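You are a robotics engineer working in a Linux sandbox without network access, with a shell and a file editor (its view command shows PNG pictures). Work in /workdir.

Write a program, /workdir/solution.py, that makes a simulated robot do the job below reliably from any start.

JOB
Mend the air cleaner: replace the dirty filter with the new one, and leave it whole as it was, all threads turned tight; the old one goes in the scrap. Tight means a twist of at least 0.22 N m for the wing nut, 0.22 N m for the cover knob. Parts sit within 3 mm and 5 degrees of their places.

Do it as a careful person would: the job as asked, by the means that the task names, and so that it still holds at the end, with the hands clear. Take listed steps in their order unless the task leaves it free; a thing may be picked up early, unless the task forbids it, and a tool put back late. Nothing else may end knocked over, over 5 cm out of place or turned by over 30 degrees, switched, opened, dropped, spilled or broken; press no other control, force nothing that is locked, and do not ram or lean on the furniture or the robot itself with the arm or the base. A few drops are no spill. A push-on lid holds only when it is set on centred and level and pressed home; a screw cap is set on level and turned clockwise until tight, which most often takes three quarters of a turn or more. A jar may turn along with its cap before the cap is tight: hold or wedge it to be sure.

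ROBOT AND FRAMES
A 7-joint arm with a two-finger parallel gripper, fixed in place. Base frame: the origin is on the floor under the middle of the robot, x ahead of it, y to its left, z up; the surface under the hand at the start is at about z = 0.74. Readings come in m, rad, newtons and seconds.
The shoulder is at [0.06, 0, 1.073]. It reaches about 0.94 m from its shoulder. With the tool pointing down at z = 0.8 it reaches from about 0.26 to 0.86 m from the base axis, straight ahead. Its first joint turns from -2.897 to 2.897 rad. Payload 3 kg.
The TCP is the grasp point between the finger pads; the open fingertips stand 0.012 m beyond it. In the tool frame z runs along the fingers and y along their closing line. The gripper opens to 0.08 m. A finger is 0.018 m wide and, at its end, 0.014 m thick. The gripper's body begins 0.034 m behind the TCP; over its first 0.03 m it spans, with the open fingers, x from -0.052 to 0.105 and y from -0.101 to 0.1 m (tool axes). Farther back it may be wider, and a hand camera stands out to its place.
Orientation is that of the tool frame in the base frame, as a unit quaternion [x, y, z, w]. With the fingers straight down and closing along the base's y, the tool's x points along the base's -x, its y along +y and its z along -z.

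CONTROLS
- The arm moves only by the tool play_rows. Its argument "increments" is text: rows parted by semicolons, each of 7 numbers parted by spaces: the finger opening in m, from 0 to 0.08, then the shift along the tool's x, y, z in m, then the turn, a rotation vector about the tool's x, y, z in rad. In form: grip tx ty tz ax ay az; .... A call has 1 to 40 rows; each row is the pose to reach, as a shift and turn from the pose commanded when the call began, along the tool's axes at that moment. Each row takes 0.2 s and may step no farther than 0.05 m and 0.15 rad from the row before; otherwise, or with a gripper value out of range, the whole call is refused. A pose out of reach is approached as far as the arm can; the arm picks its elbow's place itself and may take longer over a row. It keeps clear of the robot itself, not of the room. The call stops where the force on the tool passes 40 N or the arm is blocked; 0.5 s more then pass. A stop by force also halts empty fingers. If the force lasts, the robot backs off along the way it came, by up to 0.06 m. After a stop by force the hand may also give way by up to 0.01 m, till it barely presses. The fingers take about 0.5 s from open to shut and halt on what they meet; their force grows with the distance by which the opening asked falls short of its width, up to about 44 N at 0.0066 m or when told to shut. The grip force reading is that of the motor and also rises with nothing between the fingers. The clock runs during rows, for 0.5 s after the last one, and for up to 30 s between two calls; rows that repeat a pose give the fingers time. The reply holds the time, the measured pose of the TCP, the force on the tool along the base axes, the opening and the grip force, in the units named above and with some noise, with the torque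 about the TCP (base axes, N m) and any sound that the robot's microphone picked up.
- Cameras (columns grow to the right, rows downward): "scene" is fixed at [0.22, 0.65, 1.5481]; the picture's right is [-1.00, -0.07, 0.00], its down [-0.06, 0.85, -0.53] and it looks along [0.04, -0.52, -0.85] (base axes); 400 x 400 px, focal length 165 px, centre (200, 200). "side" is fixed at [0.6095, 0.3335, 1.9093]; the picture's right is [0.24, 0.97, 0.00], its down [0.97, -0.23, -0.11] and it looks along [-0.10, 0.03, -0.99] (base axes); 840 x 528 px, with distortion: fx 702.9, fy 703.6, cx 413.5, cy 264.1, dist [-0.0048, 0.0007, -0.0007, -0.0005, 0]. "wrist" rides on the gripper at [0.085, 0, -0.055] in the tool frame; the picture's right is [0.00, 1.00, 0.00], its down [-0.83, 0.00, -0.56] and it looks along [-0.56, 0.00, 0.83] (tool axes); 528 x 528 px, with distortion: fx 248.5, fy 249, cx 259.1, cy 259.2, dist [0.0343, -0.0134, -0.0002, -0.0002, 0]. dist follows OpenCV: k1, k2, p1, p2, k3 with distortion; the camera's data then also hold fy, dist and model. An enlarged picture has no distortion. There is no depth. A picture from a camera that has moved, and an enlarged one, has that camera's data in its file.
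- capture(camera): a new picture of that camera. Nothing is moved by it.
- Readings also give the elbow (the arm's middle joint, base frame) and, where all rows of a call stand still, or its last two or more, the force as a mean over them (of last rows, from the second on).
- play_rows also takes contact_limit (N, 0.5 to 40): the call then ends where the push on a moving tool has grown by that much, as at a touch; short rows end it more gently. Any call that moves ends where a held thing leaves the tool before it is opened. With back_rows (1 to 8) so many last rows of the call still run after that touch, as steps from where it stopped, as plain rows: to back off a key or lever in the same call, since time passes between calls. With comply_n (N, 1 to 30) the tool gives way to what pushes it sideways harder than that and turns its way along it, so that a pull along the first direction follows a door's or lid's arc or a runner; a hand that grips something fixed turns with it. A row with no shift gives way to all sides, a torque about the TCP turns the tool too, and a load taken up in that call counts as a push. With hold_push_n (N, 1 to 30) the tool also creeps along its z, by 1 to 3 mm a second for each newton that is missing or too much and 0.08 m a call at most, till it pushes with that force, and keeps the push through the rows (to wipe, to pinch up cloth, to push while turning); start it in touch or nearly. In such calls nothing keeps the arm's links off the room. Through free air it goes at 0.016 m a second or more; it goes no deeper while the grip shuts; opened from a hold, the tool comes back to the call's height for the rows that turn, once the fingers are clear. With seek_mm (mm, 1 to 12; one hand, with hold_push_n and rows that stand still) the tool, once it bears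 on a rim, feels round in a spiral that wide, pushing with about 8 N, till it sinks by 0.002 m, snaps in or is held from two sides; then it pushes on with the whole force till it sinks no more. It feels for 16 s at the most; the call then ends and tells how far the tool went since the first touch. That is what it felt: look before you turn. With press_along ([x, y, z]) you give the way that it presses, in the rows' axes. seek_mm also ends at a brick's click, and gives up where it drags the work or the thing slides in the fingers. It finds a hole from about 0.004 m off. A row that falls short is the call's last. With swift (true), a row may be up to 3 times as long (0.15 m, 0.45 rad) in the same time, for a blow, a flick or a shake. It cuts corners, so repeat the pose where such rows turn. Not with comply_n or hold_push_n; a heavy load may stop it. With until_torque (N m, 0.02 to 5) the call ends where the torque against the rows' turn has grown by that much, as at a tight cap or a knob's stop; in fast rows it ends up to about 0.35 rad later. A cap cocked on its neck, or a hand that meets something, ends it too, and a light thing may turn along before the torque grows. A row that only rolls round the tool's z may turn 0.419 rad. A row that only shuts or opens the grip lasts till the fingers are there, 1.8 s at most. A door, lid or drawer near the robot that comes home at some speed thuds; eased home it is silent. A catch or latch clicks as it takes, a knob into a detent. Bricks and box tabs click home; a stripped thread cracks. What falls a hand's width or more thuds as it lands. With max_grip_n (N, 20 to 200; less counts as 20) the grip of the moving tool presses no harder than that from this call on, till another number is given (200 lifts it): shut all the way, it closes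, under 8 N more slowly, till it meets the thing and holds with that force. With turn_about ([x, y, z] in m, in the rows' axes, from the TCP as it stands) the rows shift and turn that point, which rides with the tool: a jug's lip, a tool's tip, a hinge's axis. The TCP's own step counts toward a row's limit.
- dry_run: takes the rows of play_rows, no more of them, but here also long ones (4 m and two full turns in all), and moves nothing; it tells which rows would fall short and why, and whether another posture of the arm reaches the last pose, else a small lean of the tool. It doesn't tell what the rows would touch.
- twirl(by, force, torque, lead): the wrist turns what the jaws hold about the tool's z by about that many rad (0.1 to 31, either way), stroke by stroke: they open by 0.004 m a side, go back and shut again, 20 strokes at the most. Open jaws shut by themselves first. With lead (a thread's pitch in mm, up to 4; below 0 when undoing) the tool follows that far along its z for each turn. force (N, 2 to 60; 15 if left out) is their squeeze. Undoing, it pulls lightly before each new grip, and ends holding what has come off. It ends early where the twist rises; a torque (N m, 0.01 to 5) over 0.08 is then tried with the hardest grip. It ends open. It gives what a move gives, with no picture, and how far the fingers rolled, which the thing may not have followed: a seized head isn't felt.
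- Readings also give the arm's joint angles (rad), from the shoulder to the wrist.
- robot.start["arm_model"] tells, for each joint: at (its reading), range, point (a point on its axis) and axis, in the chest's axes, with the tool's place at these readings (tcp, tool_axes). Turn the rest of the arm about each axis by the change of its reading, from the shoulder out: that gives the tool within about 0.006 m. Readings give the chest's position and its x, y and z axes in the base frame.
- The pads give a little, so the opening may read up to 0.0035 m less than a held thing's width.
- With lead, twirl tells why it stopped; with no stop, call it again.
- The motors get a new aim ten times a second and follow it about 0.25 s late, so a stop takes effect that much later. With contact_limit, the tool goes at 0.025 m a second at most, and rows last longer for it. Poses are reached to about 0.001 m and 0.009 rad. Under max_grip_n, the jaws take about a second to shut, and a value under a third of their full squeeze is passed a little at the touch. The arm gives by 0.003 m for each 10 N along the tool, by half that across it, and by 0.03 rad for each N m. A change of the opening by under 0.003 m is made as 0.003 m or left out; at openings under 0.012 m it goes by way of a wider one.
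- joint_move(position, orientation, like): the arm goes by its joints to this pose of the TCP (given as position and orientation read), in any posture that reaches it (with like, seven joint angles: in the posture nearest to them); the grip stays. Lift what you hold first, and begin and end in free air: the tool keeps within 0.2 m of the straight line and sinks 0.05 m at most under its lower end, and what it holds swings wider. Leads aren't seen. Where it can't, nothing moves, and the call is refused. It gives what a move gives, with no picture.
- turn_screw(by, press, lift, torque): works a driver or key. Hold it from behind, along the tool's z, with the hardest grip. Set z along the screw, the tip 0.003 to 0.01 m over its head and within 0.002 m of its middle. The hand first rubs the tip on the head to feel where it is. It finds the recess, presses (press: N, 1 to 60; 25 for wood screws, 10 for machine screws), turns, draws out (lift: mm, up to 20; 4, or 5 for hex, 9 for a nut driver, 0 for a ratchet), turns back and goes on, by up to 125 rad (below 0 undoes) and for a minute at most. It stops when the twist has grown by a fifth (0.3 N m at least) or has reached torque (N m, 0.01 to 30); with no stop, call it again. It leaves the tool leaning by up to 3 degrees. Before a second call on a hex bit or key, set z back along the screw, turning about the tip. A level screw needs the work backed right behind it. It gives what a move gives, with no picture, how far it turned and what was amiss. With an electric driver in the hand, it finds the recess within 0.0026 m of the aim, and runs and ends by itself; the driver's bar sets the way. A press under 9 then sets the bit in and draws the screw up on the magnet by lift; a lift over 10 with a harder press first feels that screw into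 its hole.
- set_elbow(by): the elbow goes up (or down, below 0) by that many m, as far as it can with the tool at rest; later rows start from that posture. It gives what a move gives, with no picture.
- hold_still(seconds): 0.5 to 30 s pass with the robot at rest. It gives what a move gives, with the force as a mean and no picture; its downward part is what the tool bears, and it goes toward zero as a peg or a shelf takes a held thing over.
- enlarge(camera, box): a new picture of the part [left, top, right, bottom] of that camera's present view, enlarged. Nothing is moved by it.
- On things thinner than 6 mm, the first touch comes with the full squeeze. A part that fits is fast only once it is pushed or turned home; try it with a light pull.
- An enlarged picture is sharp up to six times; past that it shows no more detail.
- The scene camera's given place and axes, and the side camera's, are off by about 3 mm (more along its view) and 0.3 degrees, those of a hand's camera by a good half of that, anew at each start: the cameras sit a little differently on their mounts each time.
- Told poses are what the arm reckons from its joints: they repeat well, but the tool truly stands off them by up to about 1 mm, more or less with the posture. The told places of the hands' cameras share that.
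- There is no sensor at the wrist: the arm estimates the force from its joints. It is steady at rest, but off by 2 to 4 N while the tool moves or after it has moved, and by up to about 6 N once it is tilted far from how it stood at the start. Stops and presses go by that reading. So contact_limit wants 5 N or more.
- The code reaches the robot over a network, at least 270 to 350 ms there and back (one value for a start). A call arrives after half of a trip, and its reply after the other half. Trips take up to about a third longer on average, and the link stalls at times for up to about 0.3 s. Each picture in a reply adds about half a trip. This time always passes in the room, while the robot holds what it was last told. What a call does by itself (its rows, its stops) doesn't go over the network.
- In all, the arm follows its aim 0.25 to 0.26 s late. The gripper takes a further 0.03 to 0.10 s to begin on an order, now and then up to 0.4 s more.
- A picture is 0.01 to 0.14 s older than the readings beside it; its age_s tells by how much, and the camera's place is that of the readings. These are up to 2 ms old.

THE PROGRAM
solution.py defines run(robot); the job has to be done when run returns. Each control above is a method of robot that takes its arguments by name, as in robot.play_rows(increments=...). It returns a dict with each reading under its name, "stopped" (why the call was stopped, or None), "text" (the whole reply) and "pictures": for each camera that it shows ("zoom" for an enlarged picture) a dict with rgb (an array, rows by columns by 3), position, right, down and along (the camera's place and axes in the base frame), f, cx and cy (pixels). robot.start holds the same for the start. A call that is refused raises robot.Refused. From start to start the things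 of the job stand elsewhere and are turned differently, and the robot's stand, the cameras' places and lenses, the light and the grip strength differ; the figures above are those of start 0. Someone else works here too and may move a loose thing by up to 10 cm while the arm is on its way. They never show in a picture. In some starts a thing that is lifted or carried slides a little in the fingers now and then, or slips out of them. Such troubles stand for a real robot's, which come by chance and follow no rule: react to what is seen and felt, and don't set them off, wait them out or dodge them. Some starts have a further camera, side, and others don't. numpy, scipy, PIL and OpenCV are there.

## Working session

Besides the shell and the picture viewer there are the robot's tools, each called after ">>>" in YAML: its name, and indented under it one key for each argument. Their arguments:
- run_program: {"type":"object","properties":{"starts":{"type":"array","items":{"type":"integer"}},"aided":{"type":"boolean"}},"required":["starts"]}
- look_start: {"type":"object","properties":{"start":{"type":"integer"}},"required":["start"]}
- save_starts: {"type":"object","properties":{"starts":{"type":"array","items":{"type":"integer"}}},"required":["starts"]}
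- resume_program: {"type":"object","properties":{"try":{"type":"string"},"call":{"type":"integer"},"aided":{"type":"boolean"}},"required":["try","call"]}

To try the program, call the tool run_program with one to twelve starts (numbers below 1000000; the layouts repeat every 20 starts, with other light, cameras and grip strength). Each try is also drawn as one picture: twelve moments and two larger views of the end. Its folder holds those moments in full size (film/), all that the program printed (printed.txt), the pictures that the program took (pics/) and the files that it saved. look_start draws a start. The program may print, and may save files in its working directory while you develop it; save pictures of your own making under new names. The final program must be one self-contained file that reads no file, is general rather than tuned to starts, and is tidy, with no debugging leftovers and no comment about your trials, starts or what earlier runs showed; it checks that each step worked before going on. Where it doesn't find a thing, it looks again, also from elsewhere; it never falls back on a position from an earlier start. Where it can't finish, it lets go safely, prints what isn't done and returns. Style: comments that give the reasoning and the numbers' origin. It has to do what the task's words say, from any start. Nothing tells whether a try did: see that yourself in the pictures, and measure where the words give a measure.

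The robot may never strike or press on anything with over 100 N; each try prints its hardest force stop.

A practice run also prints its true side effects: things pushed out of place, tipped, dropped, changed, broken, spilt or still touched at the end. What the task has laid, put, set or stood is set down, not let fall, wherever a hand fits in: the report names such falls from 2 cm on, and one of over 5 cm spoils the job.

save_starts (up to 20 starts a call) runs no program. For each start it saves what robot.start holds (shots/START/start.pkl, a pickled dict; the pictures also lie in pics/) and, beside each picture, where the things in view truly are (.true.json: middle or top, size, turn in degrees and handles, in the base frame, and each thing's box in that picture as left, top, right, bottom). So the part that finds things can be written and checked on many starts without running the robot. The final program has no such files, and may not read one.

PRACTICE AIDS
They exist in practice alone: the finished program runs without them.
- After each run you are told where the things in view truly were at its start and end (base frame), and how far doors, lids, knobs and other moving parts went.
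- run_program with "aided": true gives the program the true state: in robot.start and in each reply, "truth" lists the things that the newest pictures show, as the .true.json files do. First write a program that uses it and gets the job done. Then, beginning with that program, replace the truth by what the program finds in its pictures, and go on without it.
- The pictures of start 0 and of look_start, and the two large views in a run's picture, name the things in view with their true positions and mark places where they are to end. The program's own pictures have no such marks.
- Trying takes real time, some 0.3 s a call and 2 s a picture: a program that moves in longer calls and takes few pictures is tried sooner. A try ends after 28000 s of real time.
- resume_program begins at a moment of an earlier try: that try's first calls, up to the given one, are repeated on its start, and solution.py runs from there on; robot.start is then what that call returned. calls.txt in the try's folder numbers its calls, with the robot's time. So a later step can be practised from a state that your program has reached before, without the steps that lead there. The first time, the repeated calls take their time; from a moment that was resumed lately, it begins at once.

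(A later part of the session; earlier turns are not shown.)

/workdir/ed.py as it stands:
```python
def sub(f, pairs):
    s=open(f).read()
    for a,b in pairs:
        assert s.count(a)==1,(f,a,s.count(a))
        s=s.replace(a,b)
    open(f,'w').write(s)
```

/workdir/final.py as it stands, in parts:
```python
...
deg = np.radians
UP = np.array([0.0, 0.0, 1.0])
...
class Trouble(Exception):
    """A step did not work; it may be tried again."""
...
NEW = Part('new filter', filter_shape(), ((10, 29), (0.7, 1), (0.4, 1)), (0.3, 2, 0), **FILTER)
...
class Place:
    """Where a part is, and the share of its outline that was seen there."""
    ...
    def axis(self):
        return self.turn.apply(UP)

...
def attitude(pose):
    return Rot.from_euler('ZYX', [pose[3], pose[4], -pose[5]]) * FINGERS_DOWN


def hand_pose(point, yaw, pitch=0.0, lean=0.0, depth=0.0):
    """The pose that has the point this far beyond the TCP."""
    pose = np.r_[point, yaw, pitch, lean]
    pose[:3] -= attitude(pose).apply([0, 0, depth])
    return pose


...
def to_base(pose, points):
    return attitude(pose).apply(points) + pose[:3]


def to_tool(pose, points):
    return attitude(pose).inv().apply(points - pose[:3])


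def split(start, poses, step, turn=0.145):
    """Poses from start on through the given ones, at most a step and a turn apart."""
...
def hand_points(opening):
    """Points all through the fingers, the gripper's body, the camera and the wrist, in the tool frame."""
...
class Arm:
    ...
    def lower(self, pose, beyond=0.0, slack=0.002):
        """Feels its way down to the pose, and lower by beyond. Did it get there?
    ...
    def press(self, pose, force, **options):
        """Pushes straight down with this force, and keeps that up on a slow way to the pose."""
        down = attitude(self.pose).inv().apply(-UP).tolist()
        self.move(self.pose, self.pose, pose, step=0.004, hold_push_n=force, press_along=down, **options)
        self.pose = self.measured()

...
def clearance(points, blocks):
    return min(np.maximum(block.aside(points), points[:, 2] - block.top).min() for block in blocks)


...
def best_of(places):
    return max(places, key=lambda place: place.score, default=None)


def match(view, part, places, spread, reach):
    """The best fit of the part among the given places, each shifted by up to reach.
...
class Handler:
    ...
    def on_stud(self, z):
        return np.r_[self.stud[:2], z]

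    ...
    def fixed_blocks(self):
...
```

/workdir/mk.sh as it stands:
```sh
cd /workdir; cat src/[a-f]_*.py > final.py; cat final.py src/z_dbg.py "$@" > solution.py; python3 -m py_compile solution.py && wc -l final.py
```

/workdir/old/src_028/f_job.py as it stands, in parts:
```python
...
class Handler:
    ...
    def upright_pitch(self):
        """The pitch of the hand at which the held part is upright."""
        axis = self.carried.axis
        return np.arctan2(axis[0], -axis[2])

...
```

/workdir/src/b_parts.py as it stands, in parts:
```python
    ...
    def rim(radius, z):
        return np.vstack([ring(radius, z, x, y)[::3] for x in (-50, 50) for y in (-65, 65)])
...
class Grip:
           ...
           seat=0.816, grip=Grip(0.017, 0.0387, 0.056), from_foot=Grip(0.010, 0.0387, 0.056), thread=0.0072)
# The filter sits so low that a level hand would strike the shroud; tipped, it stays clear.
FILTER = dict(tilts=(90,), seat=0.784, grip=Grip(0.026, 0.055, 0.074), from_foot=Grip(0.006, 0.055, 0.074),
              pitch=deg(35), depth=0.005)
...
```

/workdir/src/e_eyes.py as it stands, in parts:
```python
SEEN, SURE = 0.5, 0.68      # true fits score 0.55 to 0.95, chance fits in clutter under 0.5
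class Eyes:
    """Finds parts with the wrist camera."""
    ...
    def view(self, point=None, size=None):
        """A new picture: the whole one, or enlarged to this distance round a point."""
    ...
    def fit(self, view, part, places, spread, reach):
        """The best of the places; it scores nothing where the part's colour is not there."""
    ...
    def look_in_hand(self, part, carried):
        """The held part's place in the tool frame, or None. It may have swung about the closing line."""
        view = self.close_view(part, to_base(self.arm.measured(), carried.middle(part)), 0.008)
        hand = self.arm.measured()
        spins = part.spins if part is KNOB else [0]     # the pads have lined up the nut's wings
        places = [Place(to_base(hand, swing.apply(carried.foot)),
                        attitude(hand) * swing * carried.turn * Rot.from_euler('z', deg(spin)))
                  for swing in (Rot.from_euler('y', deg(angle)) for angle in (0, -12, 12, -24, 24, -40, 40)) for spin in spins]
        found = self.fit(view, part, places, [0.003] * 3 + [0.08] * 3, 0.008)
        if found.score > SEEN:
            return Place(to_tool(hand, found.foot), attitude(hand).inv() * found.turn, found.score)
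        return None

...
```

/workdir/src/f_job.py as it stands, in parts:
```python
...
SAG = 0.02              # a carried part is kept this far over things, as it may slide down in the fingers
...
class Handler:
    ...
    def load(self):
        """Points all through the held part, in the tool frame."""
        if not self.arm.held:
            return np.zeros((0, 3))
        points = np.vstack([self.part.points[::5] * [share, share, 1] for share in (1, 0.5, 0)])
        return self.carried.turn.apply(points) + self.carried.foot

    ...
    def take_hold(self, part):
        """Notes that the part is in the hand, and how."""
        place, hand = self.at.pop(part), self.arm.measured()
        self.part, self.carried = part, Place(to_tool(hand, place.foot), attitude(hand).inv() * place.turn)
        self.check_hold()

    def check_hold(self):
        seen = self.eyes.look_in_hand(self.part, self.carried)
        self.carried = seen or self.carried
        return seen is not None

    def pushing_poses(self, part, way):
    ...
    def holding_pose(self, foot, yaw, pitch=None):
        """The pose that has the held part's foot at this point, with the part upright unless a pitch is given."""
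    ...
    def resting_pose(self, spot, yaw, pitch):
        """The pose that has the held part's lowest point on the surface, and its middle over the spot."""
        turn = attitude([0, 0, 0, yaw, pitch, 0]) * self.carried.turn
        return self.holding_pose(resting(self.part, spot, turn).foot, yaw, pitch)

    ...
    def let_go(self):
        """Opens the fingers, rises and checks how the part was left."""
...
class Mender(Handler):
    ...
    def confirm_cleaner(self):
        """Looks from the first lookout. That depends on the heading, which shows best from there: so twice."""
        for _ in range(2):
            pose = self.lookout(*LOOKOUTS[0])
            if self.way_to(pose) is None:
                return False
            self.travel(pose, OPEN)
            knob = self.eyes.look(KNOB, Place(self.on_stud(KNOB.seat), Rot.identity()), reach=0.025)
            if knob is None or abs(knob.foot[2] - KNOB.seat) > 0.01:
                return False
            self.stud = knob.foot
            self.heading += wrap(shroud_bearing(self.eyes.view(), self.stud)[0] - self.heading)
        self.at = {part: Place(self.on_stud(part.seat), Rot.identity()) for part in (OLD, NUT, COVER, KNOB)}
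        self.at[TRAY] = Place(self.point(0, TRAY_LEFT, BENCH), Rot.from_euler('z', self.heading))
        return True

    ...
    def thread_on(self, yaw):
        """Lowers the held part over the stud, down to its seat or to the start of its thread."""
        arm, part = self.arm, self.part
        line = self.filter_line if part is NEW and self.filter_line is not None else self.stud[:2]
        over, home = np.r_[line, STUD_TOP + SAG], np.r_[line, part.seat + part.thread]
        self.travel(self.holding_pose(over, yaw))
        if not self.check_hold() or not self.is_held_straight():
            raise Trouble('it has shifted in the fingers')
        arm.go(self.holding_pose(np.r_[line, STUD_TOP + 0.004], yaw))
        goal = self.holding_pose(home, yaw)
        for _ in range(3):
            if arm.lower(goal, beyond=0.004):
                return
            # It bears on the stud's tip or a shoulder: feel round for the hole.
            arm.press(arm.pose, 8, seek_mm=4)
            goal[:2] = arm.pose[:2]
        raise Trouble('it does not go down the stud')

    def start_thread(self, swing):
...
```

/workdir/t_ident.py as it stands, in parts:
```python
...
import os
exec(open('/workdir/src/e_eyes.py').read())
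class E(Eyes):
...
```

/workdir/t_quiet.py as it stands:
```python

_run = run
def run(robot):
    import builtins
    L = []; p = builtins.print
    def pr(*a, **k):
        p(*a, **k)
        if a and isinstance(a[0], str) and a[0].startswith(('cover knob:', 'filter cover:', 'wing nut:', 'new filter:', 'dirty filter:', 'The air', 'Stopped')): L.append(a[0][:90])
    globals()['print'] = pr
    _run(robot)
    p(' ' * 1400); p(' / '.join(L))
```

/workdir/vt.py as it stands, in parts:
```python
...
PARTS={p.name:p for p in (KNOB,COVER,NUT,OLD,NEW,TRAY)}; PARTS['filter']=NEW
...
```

View /workdir/runs/042_start73/film.png

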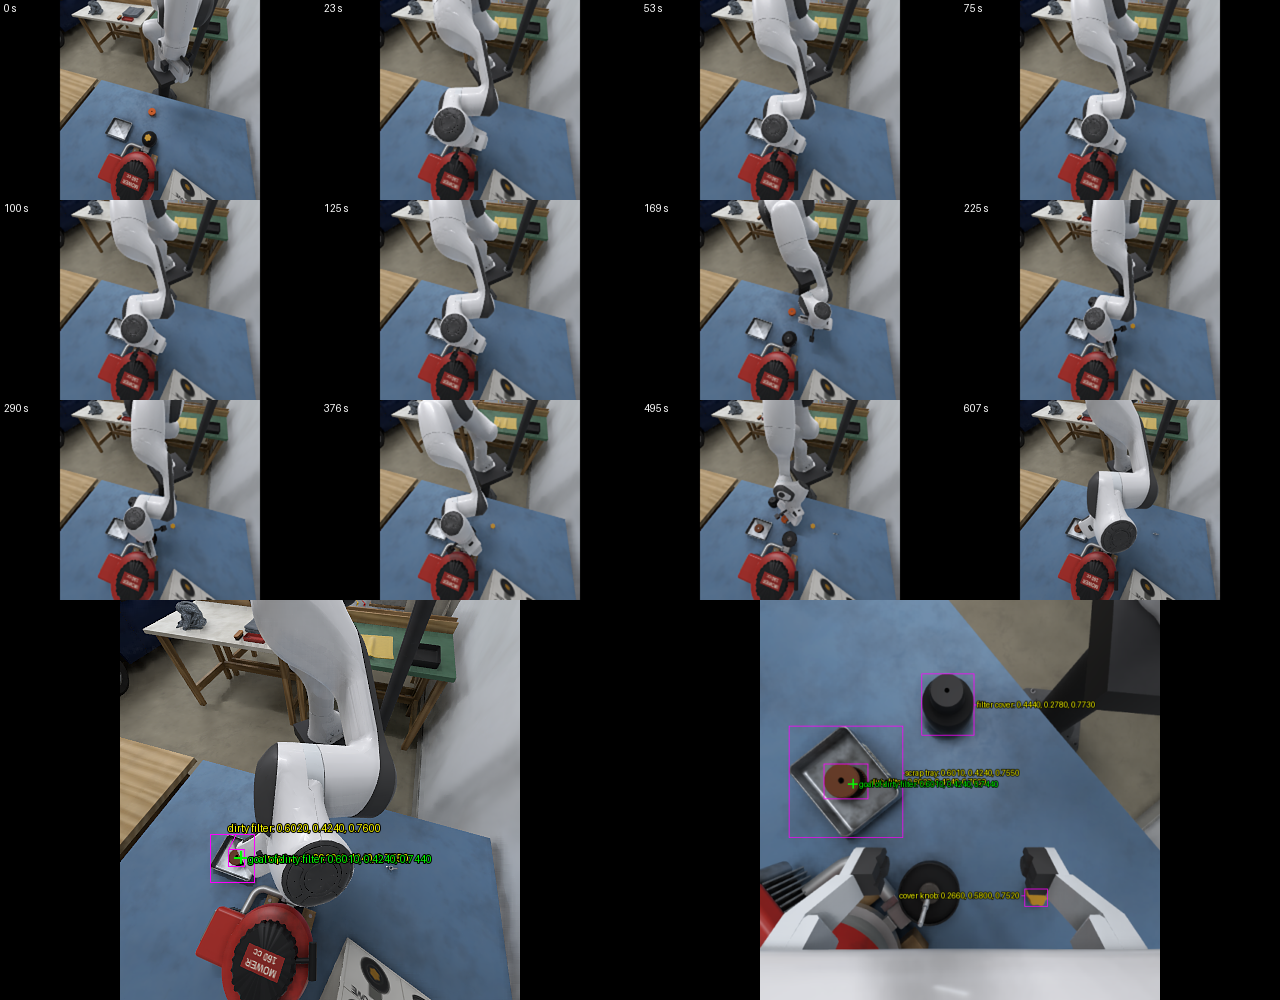

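```bash
cd /workdir; cat dv.py | head -40; ls runs/042_start73/*.pkl | sed -n 30,42p; python3 dv.py 3 420 runs/042_start73/d035_new-filter.pkl runs/042_start73/d036_new-filter.pkl runs/042_start73/d038_new-filter.pkl; awk '/STEP put_on new filter/{f=1} f' runs/042_start73/printed.txt | grep -v '^DRY\|^NOREACH' | cut -c1-235 | sed -n 91,110p
```

```text
from vt import *
ncol,size=int(sys.argv[1]),int(sys.argv[2]); ims=[]
for f in sys.argv[3:]:
    d=pickle.load(open(f,'rb')); v=view(d); name=f.split('_start')[1][:-4][:16]
    if 'foot' in d: ims.append(draw(v,PARTS[d['part']],Place(d['foot'],Rot.from_quat(d['quat'])),'%s %.2f'%(name,d['score'])))
    else: im=v.rgb[:,:,::-1].copy(); cv2.putText(im,name,(3,20),0,.7,(255,255,255),2); ims.append(im)
sheet(ims,ncol,size)
runs/042_start73/d030_dirty-filter.pkl
runs/042_start73/d031_wide.pkl
runs/042_start73/d032_scrap-tray.pkl
runs/042_start73/d033_new-filter.pkl
runs/042_start73/d034_new-filter.pkl
runs/042_start73/d035_new-filter.pkl
runs/042_start73/d036_new-filter.pkl
runs/042_start73/d037_new-filter.pkl
runs/042_start73/d038_new-filter.pkl
runs/042_start73/d039_new-filter.pkl
runs/042_start73/d040_new-filter.pkl
runs/042_start73/d041_new-filter.pkl
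runs/042_start73/d042_new-filter.pkl
FIT 57 new filter 7 score 0.44 [0.5725 0.2339 0.7492] tilt 0.7 
CHOSE [0.333 0.593 0.77 ] [105.  36.   0.] room 0.013
    603.1 [0.3834 0.5183 0.8642] [115.1  35.9  -0. ]  -> [0.4131, 0.4758, 0.8543] F [-2.3, -0.2, 1.7] Tz 0.23 g 0.0 33.2 q [ 13 -28  83 -22]  
new filter: it slipped in the fingers
Stopped, as the new filter gave trouble again and again. Still to do: put on the new filter, put on the wing nut, put on the filter cover, put on the cover knob, see that the dirty filter is in the scrap.
    604.9 [0.4132 0.4758 0.8543] [95.5 35.9 -0.3]  -> [0.4131, 0.4758, 0.8543] F [-2.3, -0.2, 1.7] Tz 0.21 g 0.074 0.1 q [ 13 -28  83 -22]  
    606.5 [0.4132 0.4758 0.985 ] [95.5 35.9 -0.3]  -> [0.4127, 0.4756, 0.9851] F [-1.8, -0.1, 0.2] Tz 0.16 g 0.074 0.0 q [ 15 -26  95 -27]  
                                                                                                                                                                                                                                           
new filter: it has shifted in the fingers / new filter: something is in the way of setting it down / new filter: something is in the way of setting it down / new filter: something is in the way of setting it down / new filter: somethin
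```

View /workdir/v.png

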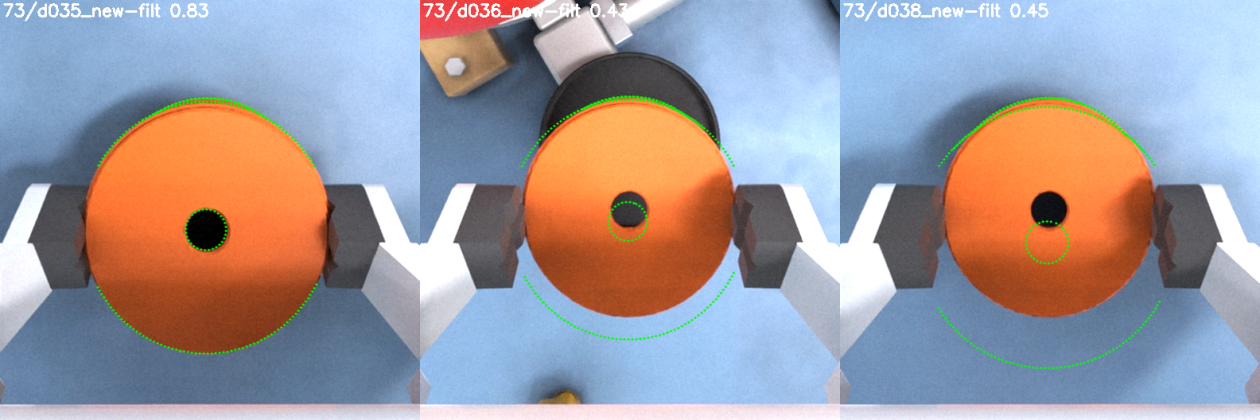

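```bash
cd /workdir; cat > /tmp/sl.py <<'EOF'
import glob,re,numpy as np
for f in sorted(glob.glob('runs/0[2-9]*_start*/printed.txt')):
    last=None; part=None; out=[]; lastfit=None
    L=open(f).read().split('\n')
    for i,l in enumerate(L):
        if 'max_grip_n' in l: last=None
        m=re.match(r'FIT \d+ (.*) (7|28) score (\S+)',l)
        if m:
            part=m.group(1)
            if not L[i+1].startswith('INHAND'): out.append('%s MISS %s'%(part,m.group(3)))
        m=re.match(r'INHAND \[(.*?)\] \[(.*?)\]',l)
        if m:
            v=np.array(m.group(1).split(),float); a=np.array(m.group(2).split(),float)
            if last is not None and (np.linalg.norm(v-last[0])>2.5 or abs(a-last[1]).max()>4): out.append('%s %s %s'%(part,np.round(v-last[0],1),np.round(a-last[1])))
            last=v,a
        if 'slipped' in l and len(l)<80: out.append(l)
    if out and 'air cleaner is mended' in '\n'.join(L[-8:]) or (out and 'Stopped' in '\n'.join(L[-8:])): print(f.split('/')[1], '; '.join(out)[:330])
EOF
python3 /tmp/sl.py; cat vt.py | head -40
```

```text
028_start45 filter cover: it slipped in the fingers
034_start57 dirty filter: it slipped in the fingers; dirty filter [ -8.3  -0.3 -19.8] [182.   1.]
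034_start62 dirty filter: it slipped in the fingers
042_start73 new filter MISS 0.43; new filter MISS 0.44; new filter MISS 0.45; new filter MISS 0.46; new filter MISS 0.41; new filter MISS 0.46; new filter MISS 0.42; new filter MISS 0.43; new filter MISS 0.43; new filter MISS 0.44; new filter MISS 0.45; new filter MISS 0.47; new filter MISS 0.45; new filter MISS 0.46; new filter MISS 0.42; 
import glob,pickle,numpy as np,cv2,sys,json,time
exec(''.join(open('/workdir/src/'+f).read() for f in ('a_head.py','b_parts.py','c_arm.py','d_view.py')))
from dm import sheet
np.set_printoptions(suppress=True,linewidth=200)
PARTS={p.name:p for p in (KNOB,COVER,NUT,OLD,NEW,TRAY)}; PARTS['filter']=NEW
def item(f):
    d=pickle.load(open(f,'rb')); kind,name=d['tag'].split(' ',1); part=PARTS[name]
    t=[t for t in d['truth'] if t['name']==name]
    if not t: return None
    t=t[0]; d.update(kind=kind,part=part,t=t,file=f)
    z=np.mean(t['foot_top_z'])-part.height/2
    if kind=='bench' and part is not OLD: z=.74
    if kind=='seated': z=part.seat
    d['place']=Place(np.r_[t['centre'][:2],z],Rot.from_euler('z',deg(t['yaw']+90))); return d
def view(d):
    v=View(d['pic'])
    if 'error' in d: v.correct(d['error'])
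    for s in (-1,1): v.hide(attitude(d['hand']).apply(finger(s,d['opening']))+d['hand'][:3])
    return v
def draw(v,part,place,txt='',gain=1.2):
    im=np.clip(v.rgb[:,:,::-1]*gain,0,255).astype(np.uint8).copy()
    for u in v.outline(part,place)[1]: cv2.circle(im,(int(u[0]*16),int(u[1]*16)),14,(0,255,0),-1,cv2.LINE_AA,4)
    cv2.putText(im,txt,(3,20),0,.7,(255,255,255),2); return im
```

```bash
cd /workdir; cat > /tmp/e.py <<'EOF'
import sys; sys.path.insert(0,'/workdir')
from ed import sub
sub('src/e_eyes.py', [('''It may have swung about the closing line."""''', '''It may have swung about the closing line,
        and slid down by up to the pads' length."""'''),
('''        places = [Place(to_base(hand, swing.apply(carried.foot)),
                        attitude(hand) * swing * carried.turn * Rot.from_euler('z', deg(spin)))
                  for swing in (Rot.from_euler('y', deg(angle)) for angle in (0, -12, 12, -24, 24, -40, 40)) for spin in spins]
        found = self.fit(view, part, places, [0.003] * 3 + [0.08] * 3, 0.008)
''', '''        swings = [Rot.from_euler('y', deg(angle)) for angle in (0, -12, 12, -24, 24, -40, 40)]
        found = Place(carried.foot, carried.turn)
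        for slide in (0, 0.007, 0.014, 0.021):
            places = [Place(to_base(hand, swing.apply(carried.foot)) - slide * UP,
                            attitude(hand) * swing * carried.turn * Rot.from_euler('z', deg(spin)))
                      for swing, spin in product(swings, spins)]
            found = best_of([found, self.fit(view, part, places, [0.003] * 3 + [0.08] * 3, 0.008)])
            if found.score > SURE:
                break
''')])
sub('src/f_job.py', [('''        self.check_hold()
        pose = self.resting_pose(spot, pose[3], pose[4])
        if not arm.lower(pose, beyond=0.012, slack=0.006):
            raise Trouble('something is in the way of setting it down')
        self.shunned = []
        self.let_go()
''', '''        for _ in range(2):
            # An early touch may mean that it has slid in the fingers. Where that cannot be seen, the touch has to do.
            slack = 0.006 if self.check_hold() else SAG + 0.002
            if arm.lower(self.resting_pose(spot, *pose[3:5]), beyond=0.012, slack=slack):
                self.shunned = []
                return self.let_go()
        raise Trouble('something is in the way of setting it down')
'''),
('''            arm.press(arm.pose, 8, seek_mm=4)
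            goal[:2] = arm.pose[:2]
''', '''            arm.press(arm.pose, 8, seek_mm=4)
            self.check_hold()
            goal[:3] = *arm.pose[:2], self.holding_pose(home, yaw)[2]
''')])
EOF
python3 /tmp/e.py; sh mk.sh t_quiet.py
cat > t_hand.py <<'EOF'
# offline: in-hand looks, from the earlier in-hand fit as the prior, also with the prior shifted up (as if it had slid)
from vt import *
import re
exec(open('src/e_eyes.py').read())
class A: pass
def eyes(d):
    e=Eyes.__new__(Eyes); e.arm=A(); e.arm.measured=lambda: d['hand']; v=view(d); e.close_view=lambda *a: v; return e
def carried(d): return Place(to_tool(d['hand'],d['foot']),attitude(d['hand']).inv()*Rot.from_quat(d['quat']))
if sys.argv[1]=='73':
    c=carried(pickle.load(open('runs/042_start73/d035_new-filter.pkl','rb')))
    for n in range(36,44):
        d=pickle.load(open('runs/042_start73/d%03d_new-filter.pkl'%n,'rb')); t=time.time(); r=eyes(d).look_in_hand(NEW,c)
        print(n, r and (round(r.score,2), np.round(attitude(d['hand']).apply(r.foot-c.foot)*1000,1), np.round(np.degrees([upright_pitch(r.axis), r.axis[1]]),1)), '%.1fs'%(time.time()-t))
else:
  for run in sys.argv[1:]:
    L=open('runs/%s/printed.txt'%run).read().split('\n')
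    for i,l in enumerate(L):
        m=re.match(r'FIT (\d+) (.*) (7|28) score (\S+)',l)
        if m and L[i+1].startswith('INHAND'):
            d=pickle.load(open(glob.glob('runs/%s/d%03d_*.pkl'%(run,int(m.group(1))))[0],'rb')); c=carried(d); e=eyes(d); o=[]
            for s in (0,.004,.01,.017):
                r=e.look_in_hand(PARTS[d['part']],Place(c.foot+attitude(d['hand']).inv().apply(UP*s),c.turn))
                o.append('miss' if r is None else '%.2f %4.1f %3.0f'%(r.score,np.linalg.norm(r.foot-c.foot)*1000,np.degrees(np.arccos(np.clip(r.axis@c.axis,-1,1)))))
            print(run[-2:],d['part'][:12].ljust(12),m.group(4),' | '.join(o))
EOF
python3 t_hand.py 73; python3 t_hand.py 042_start60 042_start71
```

```text
1557 final.py
36 (np.float64(0.86), array([ -0.1,   0.1, -14.3]), array([36.6,  0.2])) 0.6s
37 (np.float64(0.86), array([ -0.1,   0. , -14.3]), array([36.7,  0.2])) 0.6s
38 (np.float64(0.88), array([ -0.3,  -0.3, -14.7]), array([37. , -0.6])) 0.6s
39 (np.float64(0.86), array([ -0.2,  -0.3, -14.7]), array([36.9, -0.7])) 0.6s
40 (np.float64(0.93), array([ -0.9,  -0.4, -14.9]), array([38. , -0.8])) 0.5s
41 (np.float64(0.87), array([ -0.3,  -0.2, -14.8]), array([37.1, -0.8])) 0.5s
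42 (np.float64(0.9), array([ -0.3,   0. , -14.8]), array([36.8, -0.2])) 0.6s
43 (np.float64(0.88), array([ -0.3,  -0.1, -14.8]), array([36.9, -0.4])) 0.5s
60 cover knob   0.74 0.75  0.2   1 | 0.74  0.2   0 | 0.74  0.2   0 | 0.74  0.2   0
60 cover knob   0.85 0.86  0.0   0 | 0.85  0.1   0 | 0.85  0.1   0 | 0.85  0.1   0
60 filter cover 0.87 0.87  0.0   0 | 0.86  0.0   0 | 0.87  0.0   0 | 0.87  0.0   0
60 filter cover 0.88 0.88  0.0   0 | 0.88  0.0   0 | 0.88  0.0   0 | 0.88  0.0   0
60 wing nut     0.73 0.73  0.3   1 | 0.73  0.3   1 | 0.72  1.0   1 | 0.72  1.0   1
60 wing nut     0.82 0.82  0.0   0 | 0.83  0.3   0 | 0.81  1.0   0 | 0.81  1.0   0
60 dirty filter 0.81 0.80  0.0   0 | 0.68  1.7   0 | 0.71  2.1   0 | 0.71  2.1   0
60 dirty filter 0.89 0.89  0.0   0 | 0.89  0.0   0 | 0.89  0.0   0 | 0.89  0.0   0
60 new filter   0.88 0.88  0.0   0 | 0.88  0.0   0 | 0.88  0.0   0 | 0.88  0.0   0
60 new filter   0.84 0.84  0.0   0 | 0.83  0.0   0 | 0.84  0.0   0 | 0.84  0.0   0
60 wing nut     0.83 0.83  0.1   0 | 0.83  0.4   0 | 0.82  1.1   1 | 0.83  0.4   0
60 wing nut     0.80 0.80  0.0   0 | 0.80  0.4   0 | 0.77  1.1   0 | 0.77  1.1   0
60 filter cover 0.84 0.85  0.0   0 | 0.85  0.0   0 | 0.85  0.0   0 | 0.85  0.0   0
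60 filter cover 0.81 0.82  0.0   0 | 0.82  0.0   0 | 0.83  0.1   0 | 0.83  0.1   0
60 cover knob   0.82 0.83  0.0   0 | 0.82  0.1   0 | 0.82  0.1   0 | 0.82  0.1   0
60 cover knob   0.80 0.80  0.0   0 | 0.81  0.3   0 | 0.81  0.2   0 | 0.81  0.2   0
71 cover knob   0.78 0.76  0.0   0 | 0.75  0.4   0 | 0.76  0.4   1 | 0.76  0.4   1
71 cover knob   0.85 0.85  0.0   0 | 0.85  0.1   0 | 0.85  0.0   0 | 0.85  0.0   0
71 filter cover 0.87 0.87  0.0   0 | 0.87  0.0   0 | 0.86  0.0   0 | 0.86  0.0   0
71 filter cover 0.91 0.91  0.0   0 | 0.91  0.0   0 | 0.91  0.0   0 | 0.91  0.0   0
71 wing nut     0.73 0.73  0.1   0 | 0.73  0.6   0 | 0.72  1.0   1 | 0.72  1.0   1
71 wing nut     0.81 0.81  0.2   1 | 0.81  0.4   0 | 0.80  1.1   1 | 0.80  1.1   1
71 dirty filter 0.80 0.80  0.0   0 | 0.80  0.0   0 | 0.80  0.0   0 | 0.80  0.0   0
71 dirty filter 0.90 0.90  0.0   0 | 0.90  0.0   0 | 0.90  0.0   0 | 0.90  0.0   0
71 new filter   0.88 0.88  0.0   0 | 0.89  0.0   0 | 0.88  0.0   0 | 0.88  0.0   0
71 new filter   0.86 0.86  0.0   0 | 0.86  0.0   0 | 0.86  0.0   0 | 0.86  0.0   0
71 wing nut     0.85 0.85  0.0   0 | 0.85  0.6   0 | 0.84  0.9   0 | 0.84  0.9   0
71 wing nut     0.81 0.81  0.2   0 | 0.80  0.2   0 | 0.78  1.3   0 | 0.78  1.3   0
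71 filter cover 0.91 0.90  0.0   0 | 0.91  0.0   0 | 0.90  0.0   0 | 0.90  0.0   0
71 filter cover 0.85 0.85  0.0   0 | 0.85  0.0   0 | 0.84  0.0   0 | 0.84  0.0   0
71 cover knob   0.81 0.80  0.1   0 | 0.81  0.3   1 | 0.79  0.3   1 | 0.79  0.3   1
71 cover knob   0.83 0.84  0.0   0 | 0.83  0.1   0 | 0.85  0.0   0 | 0.85  0.0   0
```

```bash
cd /workdir; cat > /tmp/g.py <<'EOF'
import sys; sys.path.insert(0,'/workdir')
exec(open('/workdir/final.py').read())
class H(Handler):
    def __init__(s): s.stud=np.array([.575,.1,.85]); s.heading=0.; s.at={}
h=H(); B=h.fixed_blocks()
for off in (-10,0,10,20):
  for hgt in (.026,.023,.020,.017):
    pose=hand_pose(h.on_stud(.784+hgt), deg(150-max(off,0)*0), deg(35), 0, .005)
    P=to_base(pose,hand_points(.074))
    print(off,hgt,[round(clearance(P,[b])*1000,1) for b in B[:6]], 'low',round((P[:,2].min()-.784)*1000,1))
  break
EOF
python3 /tmp/g.py
```

```text
-10 0.026 [np.float64(8.1), np.float64(-6.0), np.float64(24.3), np.float64(51.4), np.float64(25.0), np.float64(76.3)] low 15.1
-10 0.023 [np.float64(5.1), np.float64(-6.0), np.float64(21.3), np.float64(51.4), np.float64(25.0), np.float64(76.3)] low 12.1
-10 0.02 [np.float64(2.1), np.float64(-6.0), np.float64(21.1), np.float64(51.4), np.float64(23.4), np.float64(76.3)] low 9.1
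-10 0.017 [np.float64(-0.9), np.float64(-6.0), np.float64(21.1), np.float64(51.4), np.float64(20.4), np.float64(76.3)] low 6.1
```

```bash
cd /workdir; sh mk.sh t_quiet.py; (timeout 500 python3 t_cover.py f 60 | tail -12 > /tmp/c0.txt) ; cat > /tmp/e.py <<'EOF'
import sys; sys.path.insert(0,'/workdir')
from ed import sub
sub('src/b_parts.py', [('''# The filter sits so low that a level hand would strike the shroud; tipped, it stays clear.
FILTER = dict(tilts=(90,), seat=0.784, grip=Grip(0.026, 0.055, 0.074), from_foot=Grip(0.006, 0.055, 0.074),''',
'''# The filter sits so low that a level hand would strike the shroud; tipped, it stays clear. The grip is as
# deep as leaves the fingers 0.004 m over the dish's rim.
FILTER = dict(tilts=(90,), seat=0.784, grip=Grip(0.022, 0.055, 0.074), from_foot=Grip(0.010, 0.055, 0.074),''')])
EOF
python3 /tmp/e.py; sh mk.sh t_quiet.py; cat /tmp/c0.txt; cat t_cover.py | head -50
```

```text
1557 final.py
1558 final.py
Counter({2: 32, 1: 22, 'nopose0': 5, 3: 1}) flips 0 room 1
nopose0 4 (-0.08 0.03) r0.56 t90 d-105
nopose0 11 (0.02 0.08) r0.81 t90 d15
nopose0 17 (-0.05 0.06) r0.65 t90 d-163
nopose0 0 (-0.04 0.08) r0.58 t90 d-6
nopose0 5 (-0.08 0.01) r0.61 t90 d-125
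exec(open('t_plan.py').read().split("if __name__")[0])
from multiprocessing import Pool
from collections import Counter
def reach(p):
    z=attitude(p).apply(UP); w=p[:3]-.207*z-[.06,0,1.073]; a=w@z; b=np.linalg.norm(w-a*z)
    return np.hypot(a,b-.088)<.712
def settle(part,pl):
    t=np.degrees(pl.tilt); d=azimuth(pl.axis)
    t={COVER:0 if t<50 else 119 if t<140 else 180, KNOB:0 if t<27 else 56 if t<75 else 90 if t<130 else 180}.get(part,0 if t<45 else 90 if t<135 else 180)
    return resting(part,np.r_[pl.middle(part)[:2],BENCH],Rot.from_euler('ZY',[d,deg(t)]))
def case(k):
    rng=np.random.default_rng(k); n=k%20; m=setup(n); part={'c':COVER,'f':NEW,'k':KNOB}[sys.argv[1]]
    m.way_to=lambda g,then=(): [] if all(map(reach,[g,*then])) else None
    for q in {COVER:[KNOB],NEW:[KNOB,COVER,NUT],KNOB:[]}[part]:
        p=hand_pose(m.on_stud(q.seat+q.grip.height),m.heading); grab(m,q,p); put(m,m.park)
    m.at.pop(part)
    if part is NEW: m.at.pop(OLD)
    while 1:
        a,l=rng.uniform(-.22,.02),rng.uniform(-.2,.2); tilt=rng.choice({COVER:[119,119,180],NEW:[90,90,180],KNOB:[56,90,180]}[part])
        pl=resting(part,m.point(a,l,BENCH),Rot.from_euler('ZY',[rng.uniform(0,6.28),deg(tilt)]))
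        if clearance(pl.points(part),m.blocks())>.003: break
    m.at[part]=pl; L=['%d (%.2f %.2f) r%.2f t%d d%.0f'%(n,a,l,np.hypot(*pl.foot[:2]),tilt,np.degrees(wrap(azimuth(pl.axis)-azimuth(pl.foot))))]
    for i in range(6):
        try:
            try: p=m.plan_grip(part)[0]
            except Trouble:
                keep=m.at; m.at={q:v for q,v in keep.items() if q in(part,TRAY) or m.is_on_stud(q)}
                p=m.plan_grip(part)[0]; L.append('ROOM')
            L.append('F'*int(flips_wrist(p))+'%s%.0f'%('foot' if m.grip_for(part,p) is part.from_foot else '',np.degrees(p[4]))); grab(m,part,p)
            if m.is_held_straight(): return i,' '.join(L)
            h=put(m,m.park); L.append('F'*int(flips_wrist(h))+'>%.0f(%.0f)'%(np.degrees(h[4]),np.degrees(m.at[part].tilt))); m.at[part]=settle(part,m.at[part])
        except Trouble as e: return 'nopose%d'%i,' '.join(L)
    return 'loop',' '.join(L)
with Pool(8) as P: Rs=P.map(case,range(int(sys.argv[2])))
print(Counter(r[0] for r in Rs),'flips',sum('F' in r[1] for r in Rs),'room',sum('ROOM' in r[1] for r in Rs))
for r in Rs:
    if isinstance(r[0],str) or r[0]>3: print(*r)
```

```bash
cd /workdir; timeout 550 python3 t_cover.py f 60 | tail -14
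```

```text
Counter({2: 27, 1: 26, 'nopose0': 5, 3: 2}) flips 0 room 2
nopose0 4 (-0.08 0.03) r0.56 t90 d-105
nopose0 11 (0.02 0.08) r0.81 t90 d15
nopose0 17 (-0.05 0.06) r0.65 t90 d-163
nopose0 0 (-0.04 0.08) r0.58 t90 d-6
nopose0 5 (-0.08 0.01) r0.61 t90 d-125
```

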